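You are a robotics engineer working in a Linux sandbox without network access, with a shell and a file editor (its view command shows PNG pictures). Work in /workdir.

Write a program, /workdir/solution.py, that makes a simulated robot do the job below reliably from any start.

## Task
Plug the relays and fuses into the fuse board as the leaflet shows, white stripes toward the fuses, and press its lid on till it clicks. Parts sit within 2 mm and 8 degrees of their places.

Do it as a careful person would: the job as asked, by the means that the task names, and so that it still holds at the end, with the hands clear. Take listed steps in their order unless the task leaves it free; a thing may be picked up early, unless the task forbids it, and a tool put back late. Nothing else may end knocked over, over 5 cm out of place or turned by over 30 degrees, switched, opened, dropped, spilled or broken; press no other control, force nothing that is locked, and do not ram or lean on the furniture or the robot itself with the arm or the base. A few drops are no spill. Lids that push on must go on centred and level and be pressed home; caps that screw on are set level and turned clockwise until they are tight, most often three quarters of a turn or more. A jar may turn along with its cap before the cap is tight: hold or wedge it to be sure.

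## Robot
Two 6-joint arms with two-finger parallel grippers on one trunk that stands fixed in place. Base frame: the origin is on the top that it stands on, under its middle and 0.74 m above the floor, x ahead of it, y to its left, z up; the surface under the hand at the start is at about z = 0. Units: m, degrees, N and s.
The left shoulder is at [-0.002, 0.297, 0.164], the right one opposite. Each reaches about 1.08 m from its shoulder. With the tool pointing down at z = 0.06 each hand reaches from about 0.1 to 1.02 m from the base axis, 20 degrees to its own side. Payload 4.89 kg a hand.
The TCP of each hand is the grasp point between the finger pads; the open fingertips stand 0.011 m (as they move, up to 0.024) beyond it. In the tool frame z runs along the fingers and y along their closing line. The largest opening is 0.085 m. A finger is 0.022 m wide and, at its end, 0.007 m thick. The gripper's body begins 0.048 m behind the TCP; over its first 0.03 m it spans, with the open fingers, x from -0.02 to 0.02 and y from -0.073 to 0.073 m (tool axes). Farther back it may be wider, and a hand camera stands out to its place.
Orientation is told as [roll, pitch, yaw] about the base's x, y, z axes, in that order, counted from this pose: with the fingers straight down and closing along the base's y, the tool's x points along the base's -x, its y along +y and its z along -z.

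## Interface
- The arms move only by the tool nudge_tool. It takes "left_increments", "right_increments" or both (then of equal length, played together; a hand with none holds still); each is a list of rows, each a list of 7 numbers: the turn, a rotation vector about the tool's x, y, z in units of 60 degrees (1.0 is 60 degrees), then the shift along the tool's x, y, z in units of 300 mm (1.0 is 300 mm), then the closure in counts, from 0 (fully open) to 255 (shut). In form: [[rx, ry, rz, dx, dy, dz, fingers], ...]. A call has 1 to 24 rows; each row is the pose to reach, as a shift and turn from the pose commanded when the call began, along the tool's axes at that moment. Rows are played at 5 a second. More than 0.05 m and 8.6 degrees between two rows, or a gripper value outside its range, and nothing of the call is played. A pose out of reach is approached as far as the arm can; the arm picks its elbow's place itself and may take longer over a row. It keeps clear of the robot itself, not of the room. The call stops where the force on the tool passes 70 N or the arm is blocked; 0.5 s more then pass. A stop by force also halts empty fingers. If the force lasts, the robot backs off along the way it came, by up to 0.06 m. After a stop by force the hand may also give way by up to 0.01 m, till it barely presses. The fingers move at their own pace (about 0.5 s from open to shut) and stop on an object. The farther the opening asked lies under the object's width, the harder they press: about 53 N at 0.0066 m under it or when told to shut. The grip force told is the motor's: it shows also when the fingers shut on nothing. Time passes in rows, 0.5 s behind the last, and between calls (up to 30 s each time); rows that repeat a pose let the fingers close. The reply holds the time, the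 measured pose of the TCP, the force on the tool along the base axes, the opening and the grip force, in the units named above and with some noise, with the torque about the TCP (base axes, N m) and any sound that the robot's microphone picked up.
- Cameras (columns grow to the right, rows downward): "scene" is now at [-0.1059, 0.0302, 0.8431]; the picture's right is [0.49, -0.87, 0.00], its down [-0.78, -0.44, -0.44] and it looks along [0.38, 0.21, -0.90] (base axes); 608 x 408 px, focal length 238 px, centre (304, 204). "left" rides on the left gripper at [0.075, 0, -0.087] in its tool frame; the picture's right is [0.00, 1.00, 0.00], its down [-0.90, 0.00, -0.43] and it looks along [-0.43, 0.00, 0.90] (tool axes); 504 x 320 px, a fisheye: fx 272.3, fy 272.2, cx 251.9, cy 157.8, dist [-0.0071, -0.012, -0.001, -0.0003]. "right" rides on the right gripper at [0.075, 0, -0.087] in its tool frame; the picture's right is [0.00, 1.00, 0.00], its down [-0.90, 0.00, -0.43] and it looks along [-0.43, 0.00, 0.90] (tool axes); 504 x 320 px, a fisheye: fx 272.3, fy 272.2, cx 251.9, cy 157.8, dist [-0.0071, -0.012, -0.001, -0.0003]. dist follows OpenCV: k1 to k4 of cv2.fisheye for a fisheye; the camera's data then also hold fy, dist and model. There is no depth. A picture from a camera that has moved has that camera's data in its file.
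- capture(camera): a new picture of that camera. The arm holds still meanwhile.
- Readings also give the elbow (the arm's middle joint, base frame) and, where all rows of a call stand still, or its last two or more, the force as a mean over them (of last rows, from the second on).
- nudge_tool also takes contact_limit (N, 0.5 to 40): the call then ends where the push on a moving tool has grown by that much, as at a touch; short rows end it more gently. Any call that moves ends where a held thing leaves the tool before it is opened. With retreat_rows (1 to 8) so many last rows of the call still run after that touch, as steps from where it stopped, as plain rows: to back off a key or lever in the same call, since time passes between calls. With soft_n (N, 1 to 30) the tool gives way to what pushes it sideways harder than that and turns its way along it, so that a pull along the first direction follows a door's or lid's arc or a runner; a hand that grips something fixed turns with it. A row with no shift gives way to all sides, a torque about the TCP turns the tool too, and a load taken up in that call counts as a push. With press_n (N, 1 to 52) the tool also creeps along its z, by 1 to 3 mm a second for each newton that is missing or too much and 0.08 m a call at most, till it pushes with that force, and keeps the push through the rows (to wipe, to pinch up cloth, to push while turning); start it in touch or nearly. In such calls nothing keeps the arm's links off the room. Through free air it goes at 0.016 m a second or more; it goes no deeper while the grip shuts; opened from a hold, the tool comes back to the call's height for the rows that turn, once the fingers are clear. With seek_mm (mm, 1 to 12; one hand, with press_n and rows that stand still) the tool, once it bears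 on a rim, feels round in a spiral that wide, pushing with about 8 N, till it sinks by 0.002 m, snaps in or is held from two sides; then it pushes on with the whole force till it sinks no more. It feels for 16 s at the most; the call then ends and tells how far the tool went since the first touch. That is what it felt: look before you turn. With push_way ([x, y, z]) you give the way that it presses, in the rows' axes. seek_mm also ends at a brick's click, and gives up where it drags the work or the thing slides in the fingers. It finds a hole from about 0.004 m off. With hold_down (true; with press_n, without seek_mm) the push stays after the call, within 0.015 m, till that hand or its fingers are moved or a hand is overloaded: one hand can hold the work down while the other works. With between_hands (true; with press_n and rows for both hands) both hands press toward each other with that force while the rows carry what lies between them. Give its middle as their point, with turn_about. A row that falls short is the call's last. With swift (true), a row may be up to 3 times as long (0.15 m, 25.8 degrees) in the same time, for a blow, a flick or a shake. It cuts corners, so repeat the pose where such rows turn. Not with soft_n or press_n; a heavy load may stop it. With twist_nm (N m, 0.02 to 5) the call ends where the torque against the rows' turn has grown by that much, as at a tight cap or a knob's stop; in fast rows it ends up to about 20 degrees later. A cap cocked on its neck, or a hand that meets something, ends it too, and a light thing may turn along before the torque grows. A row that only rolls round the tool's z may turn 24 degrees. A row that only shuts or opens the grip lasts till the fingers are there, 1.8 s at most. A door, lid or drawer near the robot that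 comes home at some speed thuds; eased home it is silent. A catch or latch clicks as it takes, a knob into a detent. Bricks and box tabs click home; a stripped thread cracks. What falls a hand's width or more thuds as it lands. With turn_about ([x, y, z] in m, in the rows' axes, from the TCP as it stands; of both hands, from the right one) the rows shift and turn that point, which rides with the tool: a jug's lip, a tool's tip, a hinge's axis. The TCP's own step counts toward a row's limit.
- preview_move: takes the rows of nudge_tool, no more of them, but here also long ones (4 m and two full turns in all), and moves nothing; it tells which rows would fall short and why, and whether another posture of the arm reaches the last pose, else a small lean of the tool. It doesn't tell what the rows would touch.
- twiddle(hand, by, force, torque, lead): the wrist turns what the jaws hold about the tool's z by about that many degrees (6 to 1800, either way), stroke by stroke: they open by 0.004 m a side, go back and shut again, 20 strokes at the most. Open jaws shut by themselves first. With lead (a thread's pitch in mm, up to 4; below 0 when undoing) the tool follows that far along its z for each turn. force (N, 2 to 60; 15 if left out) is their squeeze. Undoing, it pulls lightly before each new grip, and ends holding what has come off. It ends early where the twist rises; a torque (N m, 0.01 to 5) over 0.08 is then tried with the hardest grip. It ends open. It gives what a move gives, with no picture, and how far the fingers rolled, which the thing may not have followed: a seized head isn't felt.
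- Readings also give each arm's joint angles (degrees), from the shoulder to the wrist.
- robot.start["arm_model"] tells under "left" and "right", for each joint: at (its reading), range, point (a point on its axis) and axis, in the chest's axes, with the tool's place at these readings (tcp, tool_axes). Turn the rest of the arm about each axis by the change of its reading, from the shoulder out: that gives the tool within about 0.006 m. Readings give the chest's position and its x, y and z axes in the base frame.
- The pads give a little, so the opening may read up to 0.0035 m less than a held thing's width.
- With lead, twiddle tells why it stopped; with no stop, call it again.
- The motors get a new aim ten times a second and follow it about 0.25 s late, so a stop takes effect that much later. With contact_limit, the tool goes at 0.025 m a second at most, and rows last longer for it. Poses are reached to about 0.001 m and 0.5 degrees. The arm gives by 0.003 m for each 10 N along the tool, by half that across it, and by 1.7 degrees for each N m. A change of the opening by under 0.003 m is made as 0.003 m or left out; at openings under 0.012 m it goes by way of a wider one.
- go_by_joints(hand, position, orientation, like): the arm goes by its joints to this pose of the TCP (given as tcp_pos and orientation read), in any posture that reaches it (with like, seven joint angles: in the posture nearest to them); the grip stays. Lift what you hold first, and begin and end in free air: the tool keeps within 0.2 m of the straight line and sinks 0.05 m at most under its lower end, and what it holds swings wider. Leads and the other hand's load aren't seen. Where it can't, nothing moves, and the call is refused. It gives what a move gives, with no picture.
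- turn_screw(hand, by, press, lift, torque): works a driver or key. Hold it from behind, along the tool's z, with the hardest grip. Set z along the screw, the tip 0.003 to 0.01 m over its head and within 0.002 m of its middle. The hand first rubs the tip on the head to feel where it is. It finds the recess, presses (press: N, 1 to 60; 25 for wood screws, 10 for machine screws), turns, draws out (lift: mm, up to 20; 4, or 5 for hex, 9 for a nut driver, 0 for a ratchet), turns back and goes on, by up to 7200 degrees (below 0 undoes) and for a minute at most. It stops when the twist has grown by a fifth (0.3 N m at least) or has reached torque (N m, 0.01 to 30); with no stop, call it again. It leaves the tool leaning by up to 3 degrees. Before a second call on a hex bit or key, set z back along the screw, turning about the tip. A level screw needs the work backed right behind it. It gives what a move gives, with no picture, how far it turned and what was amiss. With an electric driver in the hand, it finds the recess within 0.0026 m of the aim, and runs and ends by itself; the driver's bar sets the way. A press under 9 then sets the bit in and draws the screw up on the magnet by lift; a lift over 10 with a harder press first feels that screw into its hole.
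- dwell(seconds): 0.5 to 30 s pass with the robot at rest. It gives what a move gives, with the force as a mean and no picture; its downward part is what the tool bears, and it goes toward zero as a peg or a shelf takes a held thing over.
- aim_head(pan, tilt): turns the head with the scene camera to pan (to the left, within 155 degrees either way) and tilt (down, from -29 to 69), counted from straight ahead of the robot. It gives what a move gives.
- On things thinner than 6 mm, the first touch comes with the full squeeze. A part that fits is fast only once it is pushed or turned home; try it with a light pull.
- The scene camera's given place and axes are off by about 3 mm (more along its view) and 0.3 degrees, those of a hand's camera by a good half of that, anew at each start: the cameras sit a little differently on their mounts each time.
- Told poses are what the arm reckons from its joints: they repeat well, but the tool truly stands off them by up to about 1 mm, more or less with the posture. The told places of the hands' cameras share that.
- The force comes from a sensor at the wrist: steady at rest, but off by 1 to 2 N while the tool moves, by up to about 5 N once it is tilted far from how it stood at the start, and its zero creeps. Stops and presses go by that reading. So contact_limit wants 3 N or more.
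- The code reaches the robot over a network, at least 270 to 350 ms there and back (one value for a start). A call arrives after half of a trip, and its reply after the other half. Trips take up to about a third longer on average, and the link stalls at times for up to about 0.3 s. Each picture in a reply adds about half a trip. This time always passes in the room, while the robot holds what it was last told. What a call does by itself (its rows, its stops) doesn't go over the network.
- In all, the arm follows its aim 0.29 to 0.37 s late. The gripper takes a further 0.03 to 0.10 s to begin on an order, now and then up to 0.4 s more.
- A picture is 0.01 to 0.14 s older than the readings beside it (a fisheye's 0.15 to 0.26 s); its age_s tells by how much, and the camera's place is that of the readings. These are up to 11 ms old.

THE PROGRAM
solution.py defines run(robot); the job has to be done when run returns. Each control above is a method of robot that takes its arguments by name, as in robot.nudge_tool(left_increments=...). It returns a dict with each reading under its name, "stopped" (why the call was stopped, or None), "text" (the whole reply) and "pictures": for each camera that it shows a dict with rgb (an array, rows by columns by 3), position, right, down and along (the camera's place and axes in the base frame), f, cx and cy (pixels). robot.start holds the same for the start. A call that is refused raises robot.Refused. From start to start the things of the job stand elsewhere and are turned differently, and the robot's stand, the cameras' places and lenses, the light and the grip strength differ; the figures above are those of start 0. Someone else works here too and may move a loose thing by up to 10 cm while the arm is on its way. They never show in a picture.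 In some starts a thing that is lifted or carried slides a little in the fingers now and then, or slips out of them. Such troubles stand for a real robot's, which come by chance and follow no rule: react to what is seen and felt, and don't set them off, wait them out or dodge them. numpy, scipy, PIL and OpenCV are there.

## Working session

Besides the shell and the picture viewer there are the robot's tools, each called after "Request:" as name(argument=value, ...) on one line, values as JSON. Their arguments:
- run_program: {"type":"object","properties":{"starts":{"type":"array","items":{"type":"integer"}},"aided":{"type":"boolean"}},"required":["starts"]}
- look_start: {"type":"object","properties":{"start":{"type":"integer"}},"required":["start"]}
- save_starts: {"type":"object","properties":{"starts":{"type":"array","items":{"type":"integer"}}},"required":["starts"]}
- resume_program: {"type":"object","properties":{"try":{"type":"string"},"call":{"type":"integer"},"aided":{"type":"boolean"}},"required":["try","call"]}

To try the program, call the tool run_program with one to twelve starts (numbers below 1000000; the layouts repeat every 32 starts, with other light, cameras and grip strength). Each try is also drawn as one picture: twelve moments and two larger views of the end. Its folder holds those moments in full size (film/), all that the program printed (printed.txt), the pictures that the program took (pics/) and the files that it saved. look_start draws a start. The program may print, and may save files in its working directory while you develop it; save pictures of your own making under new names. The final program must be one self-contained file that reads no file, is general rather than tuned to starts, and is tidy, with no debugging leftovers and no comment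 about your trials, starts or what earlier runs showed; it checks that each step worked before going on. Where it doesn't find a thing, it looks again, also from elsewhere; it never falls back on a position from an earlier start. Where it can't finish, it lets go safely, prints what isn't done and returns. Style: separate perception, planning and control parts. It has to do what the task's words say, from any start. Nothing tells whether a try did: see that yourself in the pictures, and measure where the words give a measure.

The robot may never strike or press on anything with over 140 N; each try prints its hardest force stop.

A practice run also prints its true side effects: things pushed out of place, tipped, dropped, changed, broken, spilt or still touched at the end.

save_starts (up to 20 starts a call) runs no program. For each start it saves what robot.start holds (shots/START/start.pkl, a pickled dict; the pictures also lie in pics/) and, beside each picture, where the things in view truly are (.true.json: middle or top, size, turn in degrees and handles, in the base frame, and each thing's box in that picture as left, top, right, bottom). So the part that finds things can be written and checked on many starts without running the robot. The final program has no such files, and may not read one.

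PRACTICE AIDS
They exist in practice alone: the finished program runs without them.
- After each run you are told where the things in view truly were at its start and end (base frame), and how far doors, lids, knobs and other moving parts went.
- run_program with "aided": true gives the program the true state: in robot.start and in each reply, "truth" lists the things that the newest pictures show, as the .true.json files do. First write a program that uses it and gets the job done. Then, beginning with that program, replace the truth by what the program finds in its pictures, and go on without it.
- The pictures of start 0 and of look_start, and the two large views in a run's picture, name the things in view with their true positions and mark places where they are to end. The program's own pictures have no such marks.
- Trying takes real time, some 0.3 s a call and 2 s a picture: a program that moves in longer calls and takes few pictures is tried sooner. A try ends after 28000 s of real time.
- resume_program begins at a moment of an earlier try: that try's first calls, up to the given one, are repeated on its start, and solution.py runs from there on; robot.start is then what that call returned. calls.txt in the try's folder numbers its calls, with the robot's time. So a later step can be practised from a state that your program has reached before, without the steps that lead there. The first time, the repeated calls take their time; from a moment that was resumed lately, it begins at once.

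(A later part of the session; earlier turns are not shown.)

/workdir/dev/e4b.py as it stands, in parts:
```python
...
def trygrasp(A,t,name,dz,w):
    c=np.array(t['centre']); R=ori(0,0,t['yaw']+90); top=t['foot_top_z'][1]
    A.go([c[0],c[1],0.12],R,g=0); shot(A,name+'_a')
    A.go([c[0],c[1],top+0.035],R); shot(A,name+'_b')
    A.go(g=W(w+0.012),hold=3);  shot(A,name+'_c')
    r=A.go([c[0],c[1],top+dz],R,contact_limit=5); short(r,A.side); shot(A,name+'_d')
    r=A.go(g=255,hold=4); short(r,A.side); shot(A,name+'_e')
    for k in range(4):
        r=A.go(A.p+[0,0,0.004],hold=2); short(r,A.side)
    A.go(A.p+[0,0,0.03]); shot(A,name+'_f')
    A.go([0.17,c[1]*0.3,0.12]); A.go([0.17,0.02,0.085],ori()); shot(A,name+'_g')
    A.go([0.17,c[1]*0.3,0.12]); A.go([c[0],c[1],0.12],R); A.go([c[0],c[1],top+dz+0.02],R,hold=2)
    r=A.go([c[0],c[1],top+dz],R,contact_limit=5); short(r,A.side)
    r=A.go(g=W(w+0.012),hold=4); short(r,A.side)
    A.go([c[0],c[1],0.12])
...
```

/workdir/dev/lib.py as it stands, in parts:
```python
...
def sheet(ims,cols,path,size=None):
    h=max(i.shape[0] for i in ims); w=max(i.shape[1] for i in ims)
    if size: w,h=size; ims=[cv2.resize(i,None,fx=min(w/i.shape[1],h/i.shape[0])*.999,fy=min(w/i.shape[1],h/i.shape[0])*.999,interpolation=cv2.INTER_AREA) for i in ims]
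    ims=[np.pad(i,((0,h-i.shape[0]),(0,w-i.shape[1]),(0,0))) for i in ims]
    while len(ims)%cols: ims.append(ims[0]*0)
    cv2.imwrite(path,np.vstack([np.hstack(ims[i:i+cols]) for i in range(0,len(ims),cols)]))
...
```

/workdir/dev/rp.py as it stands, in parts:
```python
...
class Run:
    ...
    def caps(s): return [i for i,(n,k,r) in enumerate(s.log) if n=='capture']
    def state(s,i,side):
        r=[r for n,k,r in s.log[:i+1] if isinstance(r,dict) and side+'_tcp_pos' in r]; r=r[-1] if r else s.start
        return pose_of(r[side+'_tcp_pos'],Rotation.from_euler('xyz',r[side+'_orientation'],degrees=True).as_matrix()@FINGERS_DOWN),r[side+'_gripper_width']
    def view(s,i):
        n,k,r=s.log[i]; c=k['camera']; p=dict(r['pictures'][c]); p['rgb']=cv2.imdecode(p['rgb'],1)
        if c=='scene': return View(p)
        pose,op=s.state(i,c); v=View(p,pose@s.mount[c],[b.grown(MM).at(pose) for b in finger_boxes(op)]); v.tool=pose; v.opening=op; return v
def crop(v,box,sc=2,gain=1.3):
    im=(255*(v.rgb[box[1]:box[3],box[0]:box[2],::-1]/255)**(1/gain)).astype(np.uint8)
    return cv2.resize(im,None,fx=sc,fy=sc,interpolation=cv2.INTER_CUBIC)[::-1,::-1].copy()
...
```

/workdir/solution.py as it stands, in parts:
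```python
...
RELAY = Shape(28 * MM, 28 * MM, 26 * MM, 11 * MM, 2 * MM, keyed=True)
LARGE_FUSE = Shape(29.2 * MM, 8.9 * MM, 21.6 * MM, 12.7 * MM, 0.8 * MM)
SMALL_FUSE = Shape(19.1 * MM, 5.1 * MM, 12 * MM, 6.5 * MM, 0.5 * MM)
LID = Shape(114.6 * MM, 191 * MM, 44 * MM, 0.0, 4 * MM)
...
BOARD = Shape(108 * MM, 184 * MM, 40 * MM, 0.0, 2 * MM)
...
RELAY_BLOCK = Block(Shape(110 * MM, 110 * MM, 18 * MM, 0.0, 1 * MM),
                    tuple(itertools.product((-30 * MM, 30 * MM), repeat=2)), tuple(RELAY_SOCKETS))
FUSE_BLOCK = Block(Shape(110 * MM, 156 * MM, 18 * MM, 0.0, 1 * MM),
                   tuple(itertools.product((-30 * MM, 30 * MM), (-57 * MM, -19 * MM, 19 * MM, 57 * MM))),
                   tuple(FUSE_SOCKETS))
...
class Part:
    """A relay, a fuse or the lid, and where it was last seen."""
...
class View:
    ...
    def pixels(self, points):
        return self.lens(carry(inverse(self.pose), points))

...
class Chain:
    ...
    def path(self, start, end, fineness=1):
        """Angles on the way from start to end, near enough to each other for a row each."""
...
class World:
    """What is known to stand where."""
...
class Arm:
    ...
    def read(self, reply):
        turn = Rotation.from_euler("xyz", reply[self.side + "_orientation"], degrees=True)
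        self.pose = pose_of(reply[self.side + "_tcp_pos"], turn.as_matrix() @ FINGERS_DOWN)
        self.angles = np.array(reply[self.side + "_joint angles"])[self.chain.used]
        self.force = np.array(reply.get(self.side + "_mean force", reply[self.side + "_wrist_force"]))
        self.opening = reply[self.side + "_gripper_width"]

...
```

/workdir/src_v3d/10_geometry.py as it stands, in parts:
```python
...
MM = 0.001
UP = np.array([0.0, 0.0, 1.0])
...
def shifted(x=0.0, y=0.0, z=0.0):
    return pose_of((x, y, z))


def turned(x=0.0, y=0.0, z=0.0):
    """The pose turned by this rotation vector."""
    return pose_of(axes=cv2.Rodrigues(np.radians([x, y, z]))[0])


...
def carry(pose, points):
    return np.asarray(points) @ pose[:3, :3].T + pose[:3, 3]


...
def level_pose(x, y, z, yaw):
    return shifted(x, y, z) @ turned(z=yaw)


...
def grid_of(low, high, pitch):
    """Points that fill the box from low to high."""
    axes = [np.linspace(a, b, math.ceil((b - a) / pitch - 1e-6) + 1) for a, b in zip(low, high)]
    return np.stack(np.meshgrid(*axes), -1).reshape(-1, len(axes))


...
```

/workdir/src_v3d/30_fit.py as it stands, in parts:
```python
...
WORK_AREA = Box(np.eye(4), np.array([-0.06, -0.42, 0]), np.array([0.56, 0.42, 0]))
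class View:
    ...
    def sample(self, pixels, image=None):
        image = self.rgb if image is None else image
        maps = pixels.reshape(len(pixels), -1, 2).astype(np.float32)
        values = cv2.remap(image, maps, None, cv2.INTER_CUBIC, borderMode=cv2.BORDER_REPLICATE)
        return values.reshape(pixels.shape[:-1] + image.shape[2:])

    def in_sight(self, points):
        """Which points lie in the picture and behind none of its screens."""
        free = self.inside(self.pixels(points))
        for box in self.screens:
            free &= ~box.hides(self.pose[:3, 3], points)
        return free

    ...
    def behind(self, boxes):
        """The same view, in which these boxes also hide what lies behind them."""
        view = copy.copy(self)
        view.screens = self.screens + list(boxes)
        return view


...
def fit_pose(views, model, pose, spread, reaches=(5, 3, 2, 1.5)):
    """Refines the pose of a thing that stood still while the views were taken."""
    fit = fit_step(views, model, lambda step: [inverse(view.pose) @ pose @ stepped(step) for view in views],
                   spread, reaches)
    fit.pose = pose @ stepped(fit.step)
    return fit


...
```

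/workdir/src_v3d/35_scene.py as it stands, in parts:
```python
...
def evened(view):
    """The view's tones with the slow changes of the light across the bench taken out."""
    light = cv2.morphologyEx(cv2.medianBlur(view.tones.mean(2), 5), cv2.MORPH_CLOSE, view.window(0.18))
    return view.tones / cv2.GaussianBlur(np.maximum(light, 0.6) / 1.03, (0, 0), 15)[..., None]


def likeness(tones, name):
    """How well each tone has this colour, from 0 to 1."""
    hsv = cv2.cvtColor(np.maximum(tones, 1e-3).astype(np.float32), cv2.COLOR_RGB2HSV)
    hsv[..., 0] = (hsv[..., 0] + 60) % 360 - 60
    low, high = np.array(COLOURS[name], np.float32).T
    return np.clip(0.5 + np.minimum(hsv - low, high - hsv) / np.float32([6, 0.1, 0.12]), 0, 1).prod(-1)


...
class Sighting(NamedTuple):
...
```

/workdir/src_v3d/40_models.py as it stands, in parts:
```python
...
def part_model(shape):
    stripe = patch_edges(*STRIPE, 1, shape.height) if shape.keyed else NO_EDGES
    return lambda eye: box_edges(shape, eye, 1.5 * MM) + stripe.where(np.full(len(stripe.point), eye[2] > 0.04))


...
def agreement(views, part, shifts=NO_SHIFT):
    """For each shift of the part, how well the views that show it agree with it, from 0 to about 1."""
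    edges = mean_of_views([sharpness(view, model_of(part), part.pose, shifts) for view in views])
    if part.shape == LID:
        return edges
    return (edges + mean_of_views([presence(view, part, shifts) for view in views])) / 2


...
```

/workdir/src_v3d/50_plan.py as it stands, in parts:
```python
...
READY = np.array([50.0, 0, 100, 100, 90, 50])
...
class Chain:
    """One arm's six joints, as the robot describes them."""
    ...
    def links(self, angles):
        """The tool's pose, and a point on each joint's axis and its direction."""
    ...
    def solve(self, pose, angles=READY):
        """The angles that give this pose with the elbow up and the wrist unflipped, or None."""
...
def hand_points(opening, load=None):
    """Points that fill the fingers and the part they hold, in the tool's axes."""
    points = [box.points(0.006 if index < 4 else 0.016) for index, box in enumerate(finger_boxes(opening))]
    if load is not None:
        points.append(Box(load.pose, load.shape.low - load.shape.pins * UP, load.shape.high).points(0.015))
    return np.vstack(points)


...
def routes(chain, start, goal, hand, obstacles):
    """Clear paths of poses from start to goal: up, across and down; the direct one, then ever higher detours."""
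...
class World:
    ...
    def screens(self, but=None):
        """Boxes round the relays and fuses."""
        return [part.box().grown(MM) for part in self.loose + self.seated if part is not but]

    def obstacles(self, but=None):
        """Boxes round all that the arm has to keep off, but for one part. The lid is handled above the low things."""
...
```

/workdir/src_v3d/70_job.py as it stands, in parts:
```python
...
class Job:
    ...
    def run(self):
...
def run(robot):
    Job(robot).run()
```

```bash
cd /workdir && cp final_v3.py solution.py && cat > dev/samples.py <<'E'
exec(open('/workdir/dev/rp.py').read())
SHAPES={round(s.length,4):s for s in (RELAY,LARGE_FUSE,SMALL_FUSE)}
KEYS={'board':BOARD,'lid':LID,'relays':RELAY_BLOCK,'fuses':FUSE_BLOCK}
def samples(run='036'):
    for d in sorted(glob.glob('/workdir/runs/'+run+'_*')):
        r=Run(os.path.basename(d))
        for l in r.trace:
            if ' SAMPLE ' in l:
                s=eval(l.split(' SAMPLE ',1)[1]); w=World()
                w.poses={KEYS.get(k,k):np.array(v) for k,v in s['poses'].items()}
                w.loose,w.seated=([Part(SHAPES[round(a,4)],b,np.array(c)) for a,b,c in s[k]] for k in ('loose','seated'))
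                n=s['name'].split(); s['shape']=RELAY if n[-1]=='relay' else LARGE_FUSE if n[0]=='large' else SMALL_FUSE; s['colour']=n[-2]
                s['world']=w; s['run']=r; s['id']=d[-3:]+':'+s['name']
                s['wide']=[i for i in r.caps() if s['first']<=i<s['second']]; s['close']=[i for i in r.caps() if s['second']<=i<s['last']]
                yield s
E
cat > dev/u1.py <<'E'
exec(open('/workdir/dev/samples.py').read())
ims=[]
for n,s in enumerate(samples()):
    t=s['truth']
    print(n,s['id'],len(s['wide']),len(s['close']),None if t is None else (t['centre'],t['yaw'],t.get('tilt'),t.get('foot_top_z')),np.array(s['origin'])[:2,3])
    for i in (s['close']+s['close']+[None,None])[:3:2]:
        if i is None: ims.append(np.zeros((150,150,3),np.uint8)); continue
        v=s['run'].view(i); p=v.pixels(np.array(t['centre'])).astype(int); p=np.clip(p,50,[454,270])
        im=crop(v,(p[0]-50,p[1]-50,p[0]+50,p[1]+50),1.5); cv2.putText(im,str(n),(2,14),0,.5,(0,0,255),1); ims.append(im)
sheet(ims,10,'/tmp/m.png')
E
python dev/u1.py; grep -h "TROUBLE" runs/036_start117/trace.txt | head -5; grep -B12 -m1 "TROUBLE" runs/036_start117/trace.txt | cut -c1-200
```

```text
0 113:black relay 6 4 ([-0.002, 0.154, 0.014], 49.0, 90, [0.0, 0.028]) [0.047 0.127]
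1 113:green relay 6 4 ([0.333, 0.031, 0.014], -162.0, 90, [0.0, 0.028]) [0.064 0.185]
2 113:black relay 6 4 ([0.105, 0.112, 0.026], -107.0, 0, [0.007, 0.044]) [0.105 0.111]
3 113:large orange fuse 6 4 ([0.029, -0.176, 0.033], -161.0, 90, [0.018, 0.047]) [ 0.034 -0.179]
4 113:large green fuse 6 4 ([0.125, -0.21, 0.022], -58.0, 0, [0.005, 0.04]) [ 0.125 -0.21 ]
5 113:large red fuse 6 4 ([0.01, -0.093, 0.004], -79.0, 90, [0.0, 0.009]) [ 0.013 -0.147]
6 113:large yellow fuse 6 4 ([0.084, -0.146, 0.022], -57.0, 0, [0.005, 0.04]) [ 0.085 -0.146]
7 113:large blue fuse 6 4 ([0.082, -0.067, 0.004], 8.0, 90, [0.0, 0.009]) [ 0.054 -0.211]
8 113:small red fuse 6 4 ([0.075, -0.243, 0.021], -58.0, 0, [0.012, 0.03]) [ 0.075 -0.243]
9 114:grey relay 6 4 ([0.203, 0.33, 0.014], 6.0, 90, [0.0, 0.028]) [0.115 0.289]
10 114:green relay 6 4 ([0.014, 0.257, 0.014], -43.0, 90, [0.0, 0.028]) [0.059 0.268]
11 114:black relay 6 4 ([0.184, 0.18, 0.014], 13.0, 90, [0.0, 0.028]) [0.136 0.232]
12 114:large orange fuse 6 4 ([0.176, -0.238, 0.022], 124.0, 90, [0.018, 0.027]) [ 0.181 -0.243]
13 114:large green fuse 6 0 None [ 0.221 -0.331]
14 114:large yellow fuse 6 0 None [ 0.239 -0.257]
15 114:large blue fuse 6 0 None [ 0.172 -0.28 ]
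16 114:small blue fuse 6 0 None [ 0.248 -0.221]
17 114:small red fuse 6 0 None [ 0.163 -0.317]
18 114:small yellow fuse 6 0 None [ 0.23  -0.295]
19 115:black relay 6 4 ([0.045, 0.212, 0.031], -71.0, 27, [0.008, 0.054]) [0.048 0.214]
20 115:grey relay 6 4 ([0.089, 0.288, 0.026], -74.0, 0, [0.007, 0.044]) [0.089 0.288]
21 115:green relay 6 4 ([0.031, 0.272, 0.026], -71.0, 0, [0.007, 0.044]) [0.031 0.271]
22 115:black relay 6 4 ([0.13, 0.191, 0.014], 125.0, 90, [0.0, 0.028]) [0.106 0.231]
23 115:large green fuse 6 4 ([0.059, -0.075, 0.004], 42.0, 90, [0.0, 0.009]) [ 0.088 -0.296]
24 115:large red fuse 6 4 ([0.058, -0.183, 0.033], -88.0, 90, [0.018, 0.047]) [ 0.027 -0.182]
25 115:small red fuse 6 4 ([0.189, -0.19, 0.003], 72.0, 90, [0.0, 0.005]) [ 0.028 -0.297]
26 115:small yellow fuse 6 4 ([0.123, -0.142, 0.003], -8.0, 90, [0.0, 0.005]) [ 0.088 -0.258]
27 116:black relay 6 4 ([0.159, 0.134, 0.014], 23.0, 90, [0.0, 0.028]) [0.064 0.147]
28 116:grey relay 6 4 ([0.08, 0.207, 0.033], -107.0, 25, [0.008, 0.058]) [0.082 0.204]
29 116:green relay 6 4 ([0.095, -0.024, 0.014], 105.0, 90, [0.0, 0.028]) [0.024 0.222]
30 116:black relay 6 0 ([-1.501, 1.357, -0.726], -23.0, 90, [-0.74, -0.712]) [0.006 0.165]
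31 116:large red fuse 6 4 ([0.09, 0.011, 0.004], -159.0, 90, [0.0, 0.009]) [ 0.145 -0.181]
32 116:large yellow fuse 6 4 ([0.297, -0.158, 0.017], 28.0, 180, [0.0, 0.034]) [ 0.19  -0.238]
33 116:large blue fuse 6 4 ([-0.004, -0.089, 0.004], -16.0, 90, [0.0, 0.009]) [ 0.12  -0.253]
34 116:small blue fuse 6 4 ([0.261, -0.228, 0.009], -89.0, 180, [0.0, 0.019]) [ 0.202 -0.202]
35 116:small red fuse 6 4 ([0.107, -0.296, 0.021], -123.0, 90, [0.018, 0.023]) [ 0.108 -0.29 ]
36 117:grey relay 6 4 ([0.067, 0.166, 0.033], -92.0, 25, [0.008, 0.058]) [0.071 0.163]
37 117:green relay 6 4 ([0.131, 0.083, 0.059], -87.0, 0, [0.04, 0.077]) [0.011 0.165]
38 117:black relay 6 4 ([0.076, 0.027, 0.014], -1.0, 90, [0.0, 0.028]) [0.069 0.103]
39 118:black relay 6 4 ([0.052, 0.047, 0.014], 166.0, 90, [0.0, 0.028]) [0.061 0.096]
40 118:black relay 6 4 ([0.259, 0.113, 0.019], 166.0, 180, [0.0, 0.037]) [0.122 0.098]
41 118:large green fuse 6 4 ([0.116, -0.24, 0.022], -65.0, 0, [0.005, 0.04]) [ 0.116 -0.24 ]
42 118:large red fuse 6 4 ([0.035, -0.079, 0.004], -123.0, 90, [0.0, 0.009]) [ 0.012 -0.165]
43 118:large blue fuse 6 4 ([0.137, -0.046, 0.044], 125.0, 90, [0.04, 0.049]) [ 0.046 -0.233]
44 118:small blue fuse 6 4 ([0.065, -0.138, 0.021], -64.0, 0, [0.012, 0.03]) [ 0.065 -0.139]
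45 118:small red fuse 6 4 ([0.062, -0.267, 0.021], -64.0, 0, [0.012, 0.03]) [ 0.063 -0.267]
46 118:small yellow fuse 6 4 ([0.161, -0.184, 0.003], 21.0, 90, [0.0, 0.005]) [ 0.099 -0.207]
[186] TROUBLE there is no clear way for the arm
[191] TROUBLE there is no clear way for the arm
[195] TROUBLE there is no clear way for the arm
[199] TROUBLE there is no clear way for the arm
[202] TROUBLE there is no clear way for the arm
[103] hold green 8.000 90.000
[106] measure green [-0.17  0.42 -0.   -0.   -0.    0.44] 0.964 0.744
[107] settle [-0.04 -0.04 -0.63]
[111] INJECT drop green 0.0280 0.676 6 [0.15 0.06 0.14]
[142] SAMPLE {'name': 'green relay', 'first': 111, 'second': 130, 'last': 142, 'truth': {'name': 'green relay', 'centre': [0.131, 0.083, 0.059], 'size': [0.028, 0.028, 0.037], 'yaw': -87.0, 'tilt': 0,
[142] step the HORN relay
[143] hold black 0.0000 90.000
[146] measure black [-0.48  0.38 -0.   -0.   -0.    0.26] 0.957 0.688
[147] settle [-0.28  0.32 -0.33]
[151] INJECT drop black 0.0280 0.515 3 [0.13 0.05 0.13]
[182] SAMPLE {'name': 'black relay', 'first': 151, 'second': 170, 'last': 182, 'truth': {'name': 'black relay', 'centre': [0.076, 0.027, 0.014], 'size': [0.028, 0.028, 0.037], 'yaw': -1.0, 'tilt': 90,
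[182] step looking over the bench
[186] TROUBLE there is no clear way for the arm
```

View /tmp/m.png

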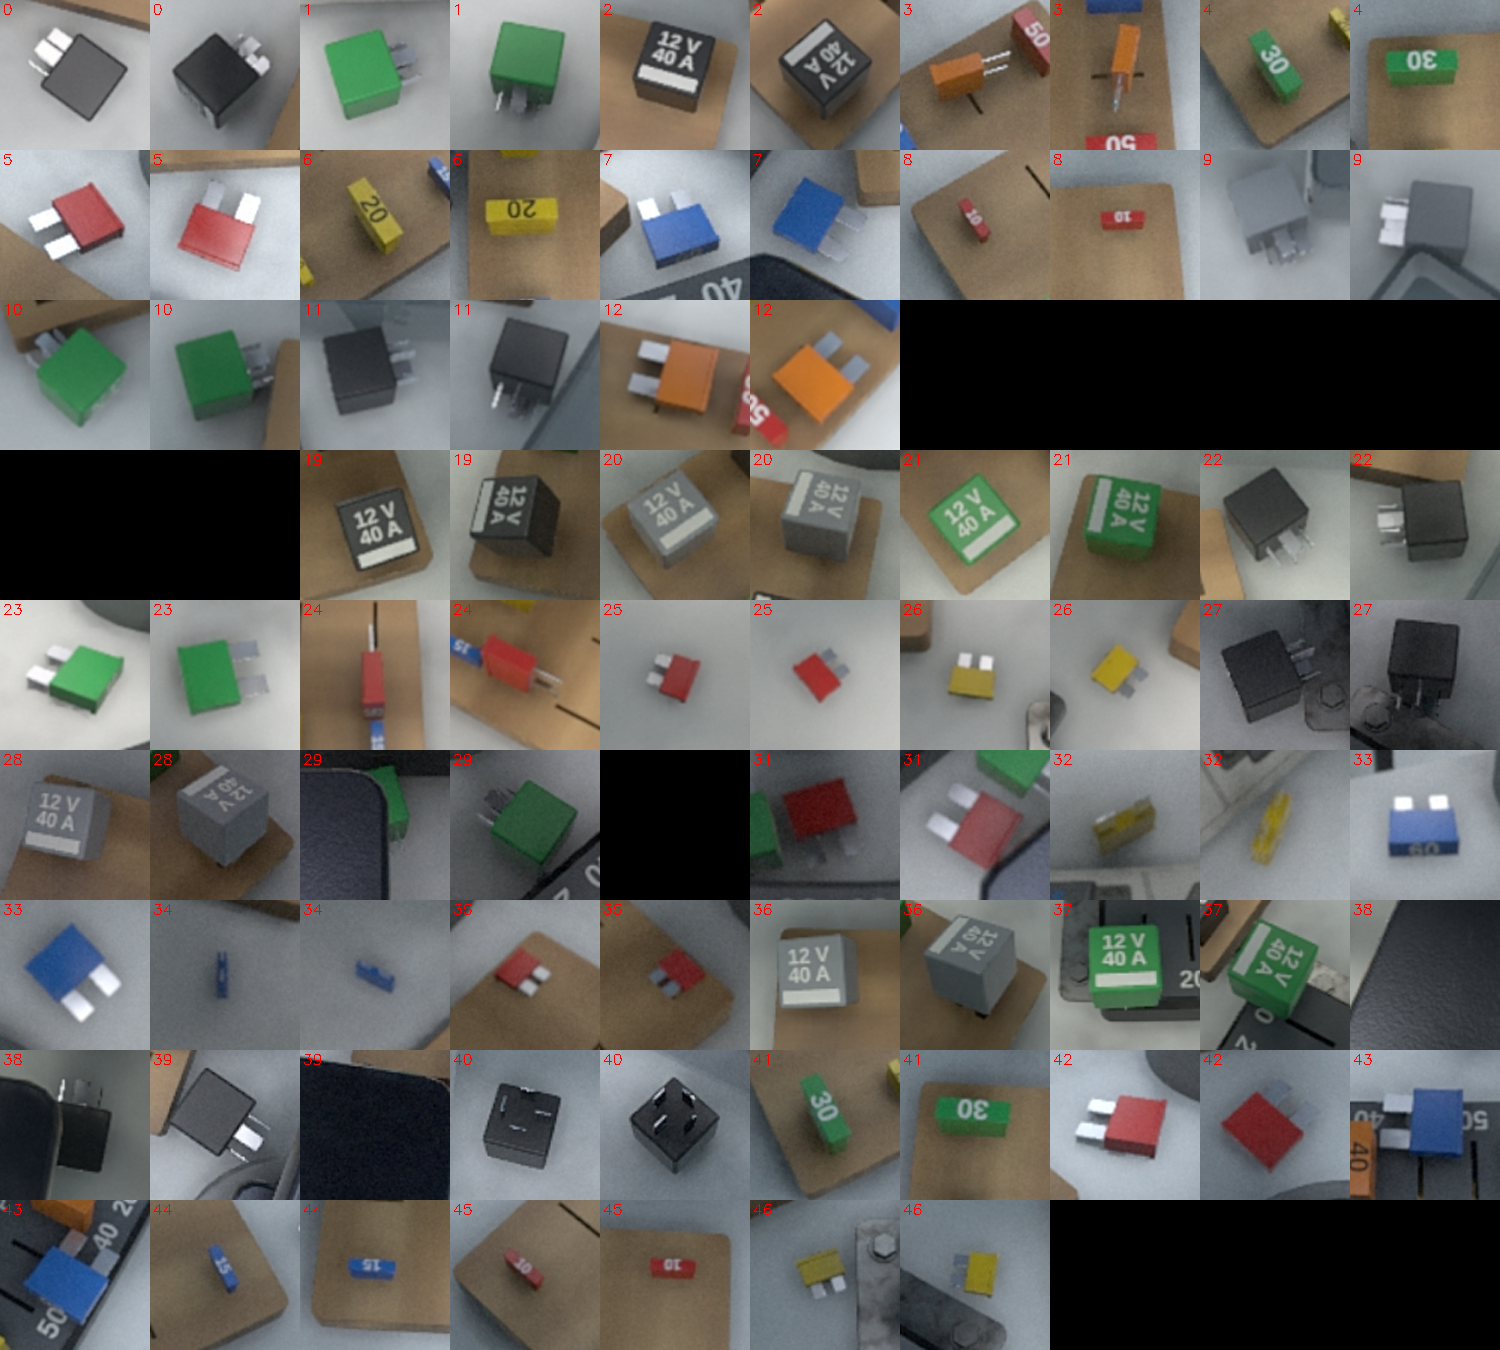

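```bash
cd /workdir && grep -v SAMPLE runs/036_start114/trace.txt | cut -c1-220 | sed -n '35,90p' | head -60; grep -h "REPLY\|TROUBLE" runs/036_start11[3568]/trace.txt | cut -c1-250; python - <<'E'
exec(open('/workdir/dev/samples.py').read())
s=[s for s in samples() if s['id'].startswith('117')][-1]; r=s['run']; w=s['world']
ch=Chain(r.start,'right'); pose,op=r.state(181,'right'); print(pose, op)
for i in range(168,186):
    n,k,x=r.log[i]
    if isinstance(x,dict) and 'right_joint angles' in x: print(i,n,x['right_joint angles'],x['right_tcp_pos'])
    elif n=='preview_move': print(i,x['text'][:300])
a=ch.solve(pose); print(a)
goal=ch.links(READY)[0]
print(len(list(routes(ch,pose,goal,hand_points(op),w.obstacles()))))
E
```

```text
[44] step the FAN relay
[45] hold grey 0.0000 90.000
[48] measure grey [ 0.27  0.03  0.    0.    0.   -0.59] 0.791 0.545
[49] settle [ 0.   -0.05  0.17]
[53] INJECT drop grey 0.0280 0.417 3 [0.16 0.23 0.14]
[84] step the PUMP relay
[85] hold green 0.0000 90.000
[88] measure green [ 0.21 -0.3  -0.    0.    0.   -0.08] 0.871 0.717
[89] settle [ 0.23  0.35 -0.03]
[93] INJECT drop green 0.0280 0.211 2 [0.08 0.25 0.13]
[124] step the HORN relay
[125] hold black 0.0000 90.000
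[128] measure black [ 0.42 -0.29  0.   -0.   -0.   -0.7 ] 0.906 0.677
[129] settle [ 0.02 -0.32  0.07]
[133] INJECT drop black 0.0280 0.520 4 [0.19 0.12 0.15]
[164] step looking over the bench
[168] TROUBLE there is no clear way for the arm
[173] TROUBLE there is no clear way for the arm
[179] sweep 0.827
[179] box 0.796
[179] sweep 0.894
[179] box 1.000
[179] sweep 0.854
[179] box 1.000
[179] sweep 0.854
[179] box 1.000
[179] sweep 0.894
[179] box 1.000
[179] sweep 1.003
[181] sweep 0.826
[181] box 0.778
[181] sweep 0.895
[181] box 1.000
[181] sweep 0.857
[181] box 1.000
[181] sweep 0.857
[181] box 1.000
[181] sweep 0.895
[181] box 1.000
[181] sweep 1.003
[181] step the large 40 A fuse
[194] calibrate [-0.35 -0.23 -0.   -0.03 -0.08  0.39  2.64  1.71 -2.12 -0.31 -0.1  -0.07] 0.970
[194] calibrate [ 2.41 -3.98 -0.   -0.03 -0.08 -0.01  2.63  1.71 -2.12 -0.31 -0.1  -0.08] 0.970
[194] calibrate [-1.59 -3.98 -0.   -0.03 -0.08 -0.01  2.63  1.71 -2.12 -0.31 -0.1  -0.08] 0.970
[194] calibrate [ 6.41 -3.98 -0.   -0.03 -0.08 -0.01  2.63  1.71 -2.12 -0.31 -0.1  -0.08] 0.970
[194] calibrate [-1.57 -3.87 -0.   -0.03 -0.03 -0.07 -1.26 -1.85 -3.91 -0.26 -0.12 -0.02] 0.586
[194] calibrate [ 2.41  0.02 -0.   -0.03 -0.08 -0.01  2.63  1.71 -2.12 -0.31 -0.1  -0.08] 0.970
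[200] locate [ 205.5  -268.11] -13.462 0.894
[200] scores [0.92 0.79 0.96 0.82 0.91 1.   1.   0.94]
[200] parts [('red', 19, -13), ('blue', 29, -13), ('orange', 29, -13), ('red', 29, -13), ('green', 29, -13), ('yellow', 19, -13), ('yellow', 29, -13), ('blue', 19, -13)]
[201] hold orange 0.0000 -90.000
[204] measure orange [ 0.04 -0.59 -0.   -0.   -0.    0.22] 0.639 0.578
[205] settle [ 0.15 -0.33 -0.12]
[209] INJECT drop orange 0.0292 0.393 2 [ 0.18 -0.21  0.13]
[240] step the large 30 A fuse
[241] hold green 0.0000 -90.000
[480] TROUBLE it is no longer where it was
[501] TROUBLE it is not in its block
[520] TROUBLE it is not in its block
[536] TROUBLE it is not in its block
[560] TROUBLE it is not in its block
[481] TROUBLE the left arm did not get there: it fell short
[483] TROUBLE the left arm did not get there: it fell short
[507] TROUBLE the left arm did not get there: it fell short
[509] TROUBLE the left arm did not get there: it fell short
[538] TROUBLE the left arm did not get there: it fell short
[540] TROUBLE the left arm did not get there: it fell short
[618] REPLY nudge_tool None ['heard: thud']
[165] REPLY nudge_tool None ['heard: thud, thud, thud']
[166] REPLY nudge_tool None ['heard: thud']
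[[ 0.907  0.342 -0.245  0.082]
 [ 0.33  -0.94  -0.087  0.029]
 [-0.261 -0.002 -0.965  0.096]
 [ 0.     0.     0.     1.   ]] 0.0852
168 nudge_tool [58.0, -2.7, 0.0, 121.1, 118.5, 89.9, -67.0] [0.172, 0.0121, 0.1603]
170 every row is in reach
171 nudge_tool [69.2, 4.5, 0.0, 125.5, 129.7, 90.3, 49.0] [0.09, 0.0321, 0.0937]
173 every row is in reach
174 nudge_tool [70.1, 5.3, 0.0, 124.4, 129.6, 90.0, 10.2] [0.0838, 0.0397, 0.0945]
176 every row is in reach
177 nudge_tool [75.8, 15.2, 0.0, 110.6, 112.1, 96.1, -23.6] [0.0698, 0.0617, 0.0873]
179 every row is in reach
180 nudge_tool [63.9, 6.6, 0.0, 120.8, 116.4, 79.5, -137.2] [0.0821, 0.029, 0.0956]
182 right hand would fall short: row 14, 15 (row 14: joint 6 at its end (1 is at the shoulder); short by 0.009 m and 149.0 degrees; another posture of the arm reaches the last pose)
183 right hand would fall short: row 14, 15, 16 (row 14: joint 6 at its end (1 is at the shoulder); short by 0.007 m and 144.0 degrees; another posture of the arm reaches the last pose)
184 right hand would fall short: row 9, 10, 11, 12, 13, 14, 15, 16, 17 (row 9: joint 6 at its end (1 is at the shoulder); short by 0.011 m and 146.0 degrees; another posture of the arm reaches the last pose)
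185 right hand would fall short: row 9, 10, 11, 12, 13, 14, 15, 16, 17 (row 9: joint 6 at its end (1 is at the shoulder); short by 0.014 m and 146.0 degrees; another posture of the arm reaches the last pose)
[  63.855    6.515  120.848  116.428   79.52  -137.117]
4
```

View /workdir/runs/036_start114/film.png

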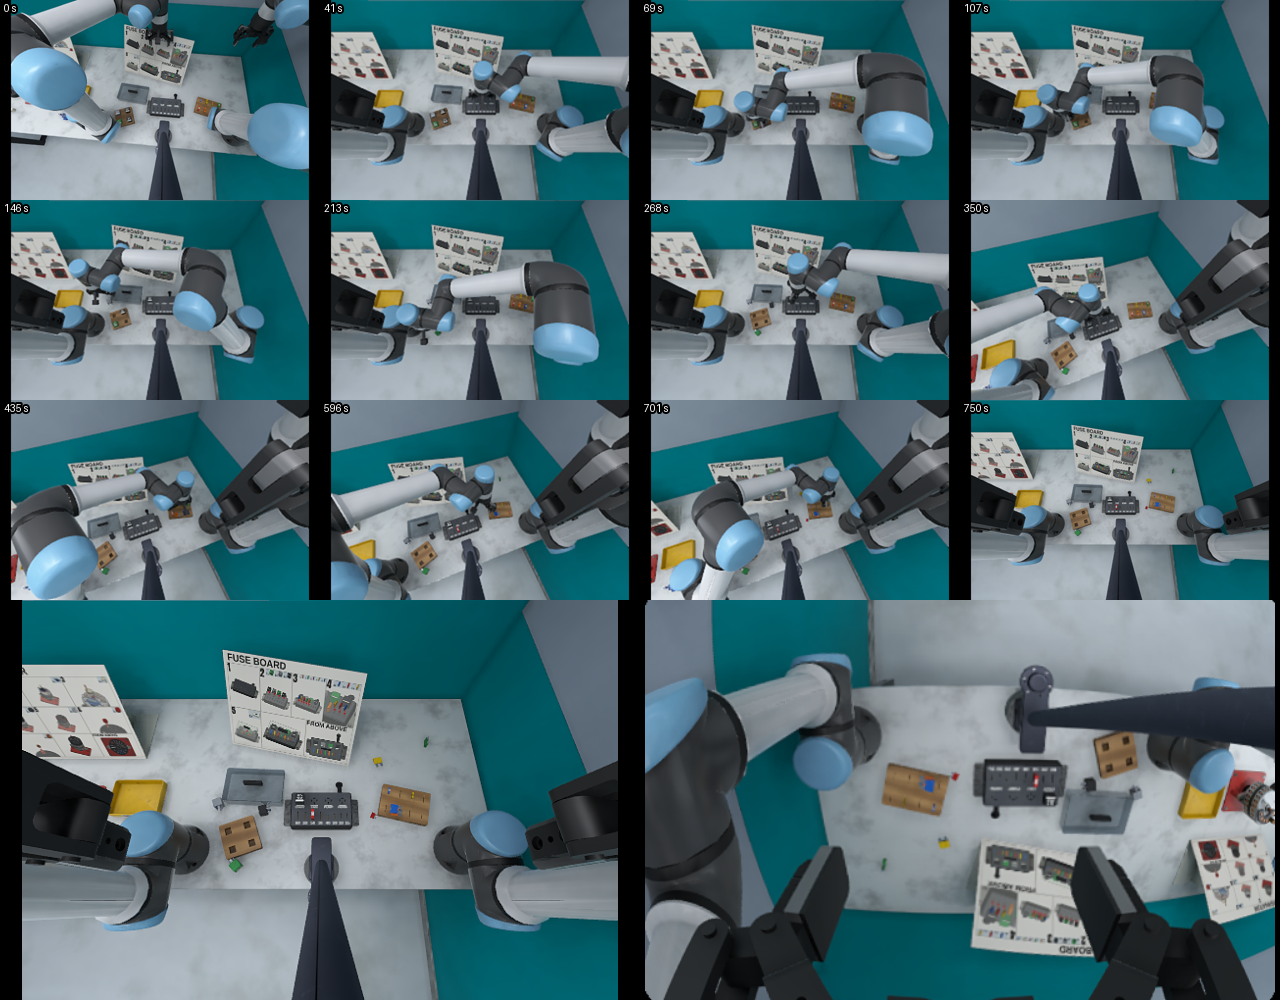

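```bash
cd /workdir && cat > src/45_strays.py <<'E'

# ----------------------------------------------------------------------------
# Perception: a relay or fuse that has fallen
# ----------------------------------------------------------------------------

def spot_strays(views, shape, colour, count):
    """Points at which the views agree on a patch of this colour that is as large as a part; the likeliest first."""
    points = grid_of(WORK_AREA.low + 0.005 * UP, WORK_AREA.high + 0.06 * UP, 0.006)
    scores = []
    for view in views:
        size = shape.height * view.focal[0] / view.pose[2, 3]
        like = likeness(evened(view), colour)
        patch = cv2.GaussianBlur(like, (0, 0), size / 4) - cv2.GaussianBlur(like, (0, 0), size)
        scores.append(view.sample(view.pixels(points).reshape(-1, 11, 2), patch).ravel())
    return points, np.array(scores)
E
cat > dev/u2.py <<'E'
exec(open('/workdir/dev/samples.py').read())
S=list(samples()); ims=[]
for n in map(int,sys.argv[1:]):
    s=S[n]
    for i in s['wide']:
        v=s['run'].view(i); im=crop(v,(0,0,504,320),1)[::-1,::-1].copy()
        l=likeness(v.tones,s['colour']); im[...,0]=im[...,0]*(1-.8*l)+255*.8*l; im[...,2]=im[...,2]*(1-.8*l)+255*.8*l
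        p=v.pixels(np.array(s['truth']['centre'])).astype(int); cv2.circle(im,(int(p[0]),int(p[1])),22,(0,255,255),1); ims.append(im)
sheet(ims,3,'/tmp/m.png')
E
python dev/u2.py 9 27
```

```text
(no output)
```

View /tmp/m.png

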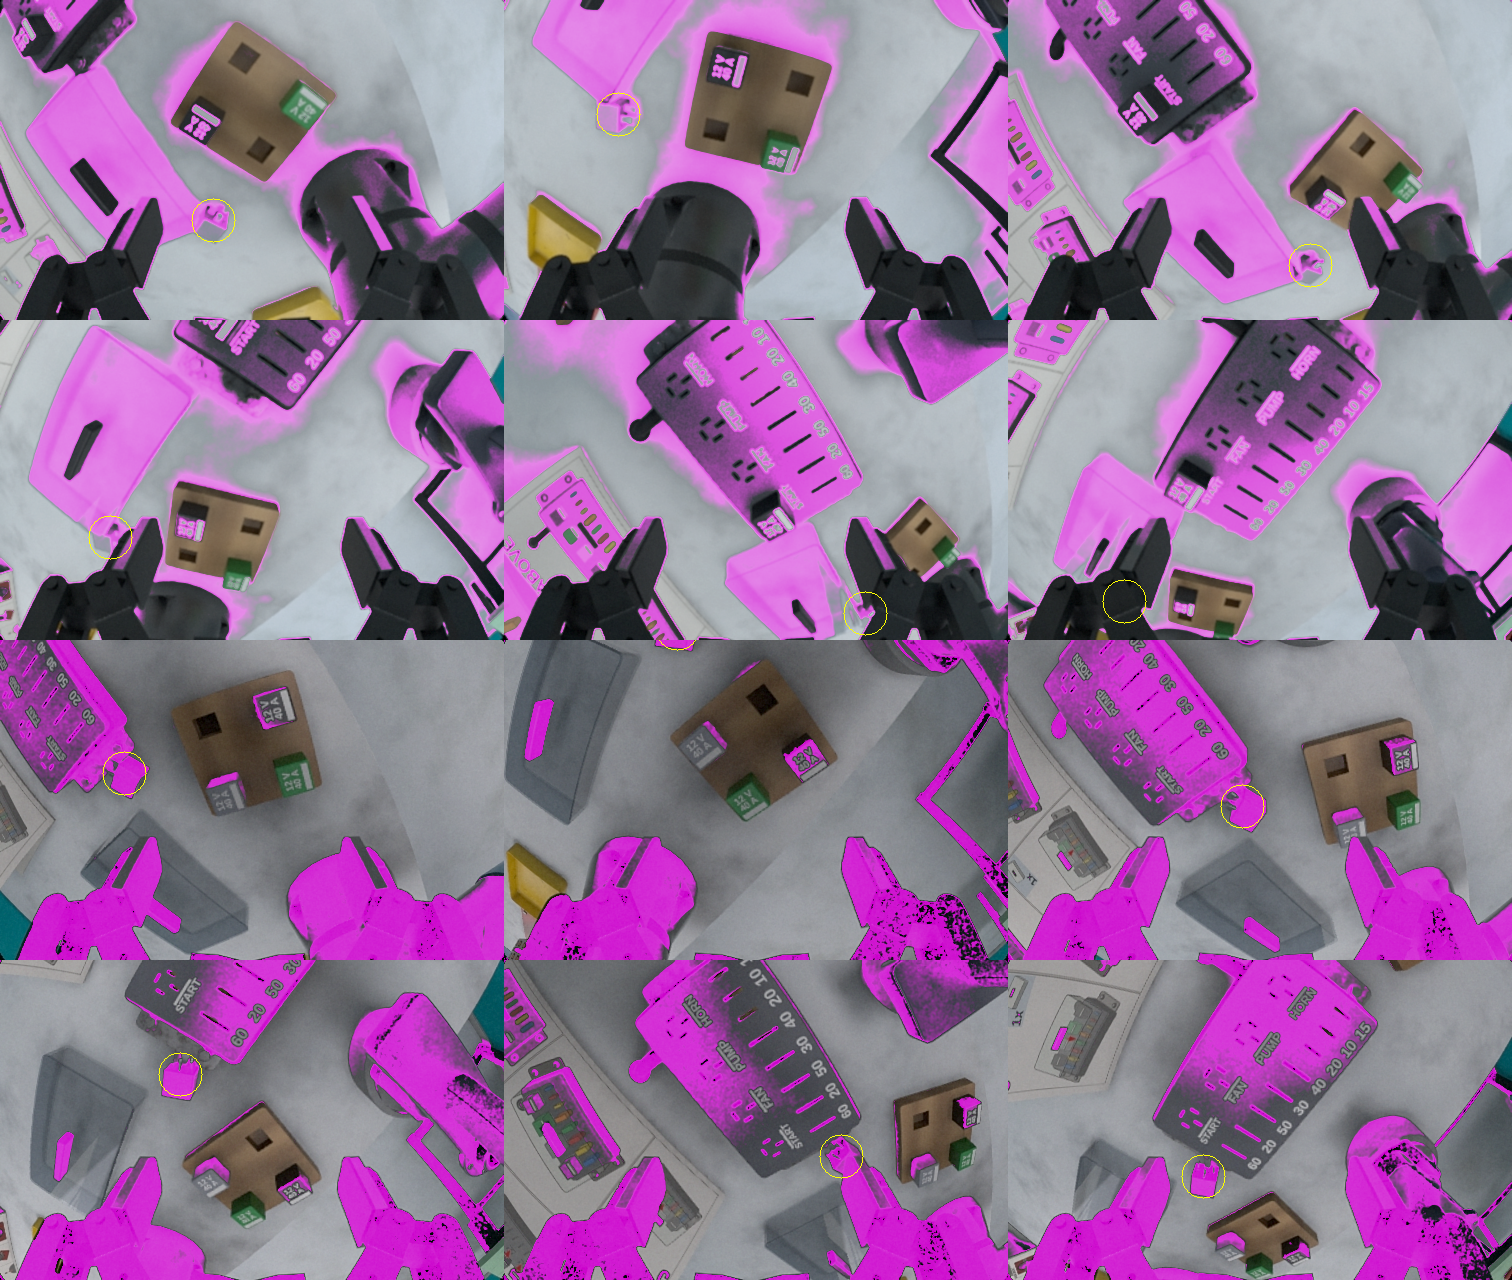

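```bash
cd /workdir && cat > src/45_strays.py <<'E'

# ----------------------------------------------------------------------------
# Perception: a relay or fuse that has fallen
# ----------------------------------------------------------------------------

def spot_patches(views, shape, colour, count):
    """Points at which the views agree on a patch of this colour that is as large as a part; the likeliest first."""
    rows = np.array([grid_of(WORK_AREA.low, WORK_AREA.high, 0.005) + z * MM * UP for z in (4, 14, 23, 32, 44, 56)])
    total, shown = np.zeros((2, *rows.shape[:2]))
    for view in views:
        size, like = shape.height * view.focal[0] / view.pose[2, 3], likeness(view.tones, colour)
        patch = cv2.GaussianBlur(like, (0, 0), size / 4) - cv2.GaussianBlur(like, (0, 0), size)
        seen = view.in_sight(rows)
        total += seen * view.sample(view.pixels(rows), patch)
        shown += seen
    points, scores = rows.reshape(-1, 3), (total / (shown + 1.5)).ravel()
    for _ in range(count):
        point = points[scores.argmax()]
        if scores.max() > 0.06:
            yield point
        scores[np.linalg.norm(points[:, :2] - point[:2], axis=1) < 0.025] = 0


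def fit_body(views, shape, colour, middle):
    """The pose of a part's bare body that lies somehow around this point, and how well the views bear it out."""
    body = replace(shape, keyed=False)
    rests = [turned(), turned(x=90), turned(y=90)]
    guesses = [Part(body, colour, level_pose(*middle, yaw) @ rest @ shifted(z=-shape.height / 2))
               for rest in rests for yaw in range(0, 180, 15)]
    shifts = grid_of([-4 * MM] * 3, [4 * MM] * 3, 4 * MM)
    scores = np.array([agreement(views, guess, shifts) for guess in guesses])
    starts = [shifted(*shifts[scores[index].argmax()]) @ guesses[index].pose for index in scores.max(1).argsort()[-5:]]
    fits = [fit_pose(views, part_model(body), pose, [3 * MM] * 3 + [10] * 3, (6, 4, 3, 2, 1.5)) for pose in starts]
    return max((Sighting(fit.pose, fit.support + agreement(views, Part(body, colour, fit.pose))[0]) for fit in fits),
               key=lambda sighting: sighting.score)
E
cat > dev/u3.py <<'E'
exec(open('/workdir/dev/samples.py').read())
import time
S=[(n,s) for n,s in enumerate(samples()) if s['truth'] and s['truth']['centre'][2]>0]
S=S[int(sys.argv[1])::2]
for n,s in S:
    t0=time.time(); w=s['world']; t=s['truth']; c=np.array(t['centre'])
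    vs=[s['run'].view(i).behind(w.screens()) for i in s['wide']]
    pts=list(spot_patches(vs,s['shape'],s['colour'],6)); t1=time.time()-t0
    out=[]
    for p in pts:
        f=fit_body(vs,s['shape'],s['colour'],p); m=carry(f.pose,(0,0,s['shape'].height/2))
        out.append('%s%.2f'%('*' if np.linalg.norm(m-c)<0.012 else '+' if np.linalg.norm(p-c)<0.02 else '',f.score))
    print(n,s['id'],t['tilt'],' '.join(out),'| %.0f %.0f s'%(t1,time.time()-t0),flush=True)
E
(OMP_NUM_THREADS=1 timeout 560 python dev/u3.py 0 > /tmp/a.txt 2>&1 &  OMP_NUM_THREADS=1 timeout 560 python dev/u3.py 1 > /tmp/b.txt 2>&1; wait); sort -n /tmp/a.txt /tmp/b.txt
```

```text
0 113:black relay 90 *1.54 0.79 0.80 0.72 0.83 0.97 | 6 111 s
1 113:green relay 90 *1.67 *1.69 0.92 1.06 1.34 0.99 | 5 102 s
2 113:black relay 0 1.52 0.74 0.78 *1.34 0.75 0.67 | 4 97 s
3 113:large orange fuse 90 *1.49 0.91 0.81 | 6 59 s
4 113:large green fuse 0 *1.59 1.29 1.05 1.13 0.91 1.19 | 5 101 s
5 113:large red fuse 90 *1.65 0.77 0.89 1.05 0.92 0.94 | 5 102 s
6 113:large yellow fuse 0 *1.61 0.74 0.90 1.04 0.84 1.01 | 4 95 s
7 113:large blue fuse 90 *1.71 1.09 1.13 0.88 0.83 0.74 | 4 89 s
8 113:small red fuse 0 *1.67 1.30 1.42 1.38 1.15 1.07 | 4 74 s
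9 114:grey relay 90 0.88 0.58 0.70 0.71 0.66 0.87 | 4 98 s
11 114:black relay 90 *1.46 0.76 0.82 0.68 0.78 0.65 | 4 89 s
```

```bash
cd /workdir && cat > dev/u4.py <<'E'
exec(open('/workdir/dev/samples.py').read())
import cProfile,pstats
s=list(samples())[5]; w=s['world']; c=np.array(s['truth']['centre'])
vs=[s['run'].view(i).behind(w.screens()) for i in s['wide']]
cProfile.run("fit_body(vs,s['shape'],s['colour'],c)",'/tmp/prof')
pstats.Stats('/tmp/prof').sort_stats('cumtime').print_stats(14)
E
OMP_NUM_THREADS=1 python dev/u4.py | cut -c1-140 | tail -22
```

```text
         1804817 function calls (1804309 primitive calls) in 16.056 seconds

   Ordered by: cumulative time
   List reduced from 221 to 14 due to restriction <14>

   ncalls  tottime  percall  cumtime  percall filename:lineno(function)
        1    0.000    0.000   16.064   16.064 {built-in method builtins.exec}
        1    0.000    0.000   16.064   16.064 <string>:1(<module>)
        1    0.001    0.001   16.064   16.064 all:837(fit_body)
       41    0.009    0.000   13.236    0.323 all:761(agreement)
      888    0.195    0.000    9.184    0.010 all:338(in_sight)
      738    0.043    0.000    8.786    0.012 all:674(mean_in_sight)
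    14208    2.467    0.000    8.285    0.001 all:132(hides)
      246    0.051    0.000    7.475    0.030 all:751(presence)
      738    0.011    0.000    5.829    0.008 all:756(<genexpr>)
      246    0.073    0.000    5.734    0.023 all:685(sharpness)
    66292    4.004    0.000    4.004    0.000 {method 'reduce' of 'numpy.ufunc' objects}
      642    0.514    0.001    3.660    0.006 all:623(box_edges)
        5    0.000    0.000    2.823    0.565 all:467(fit_pose)
        5    0.034    0.007    2.823    0.565 all:441(fit_step)
```

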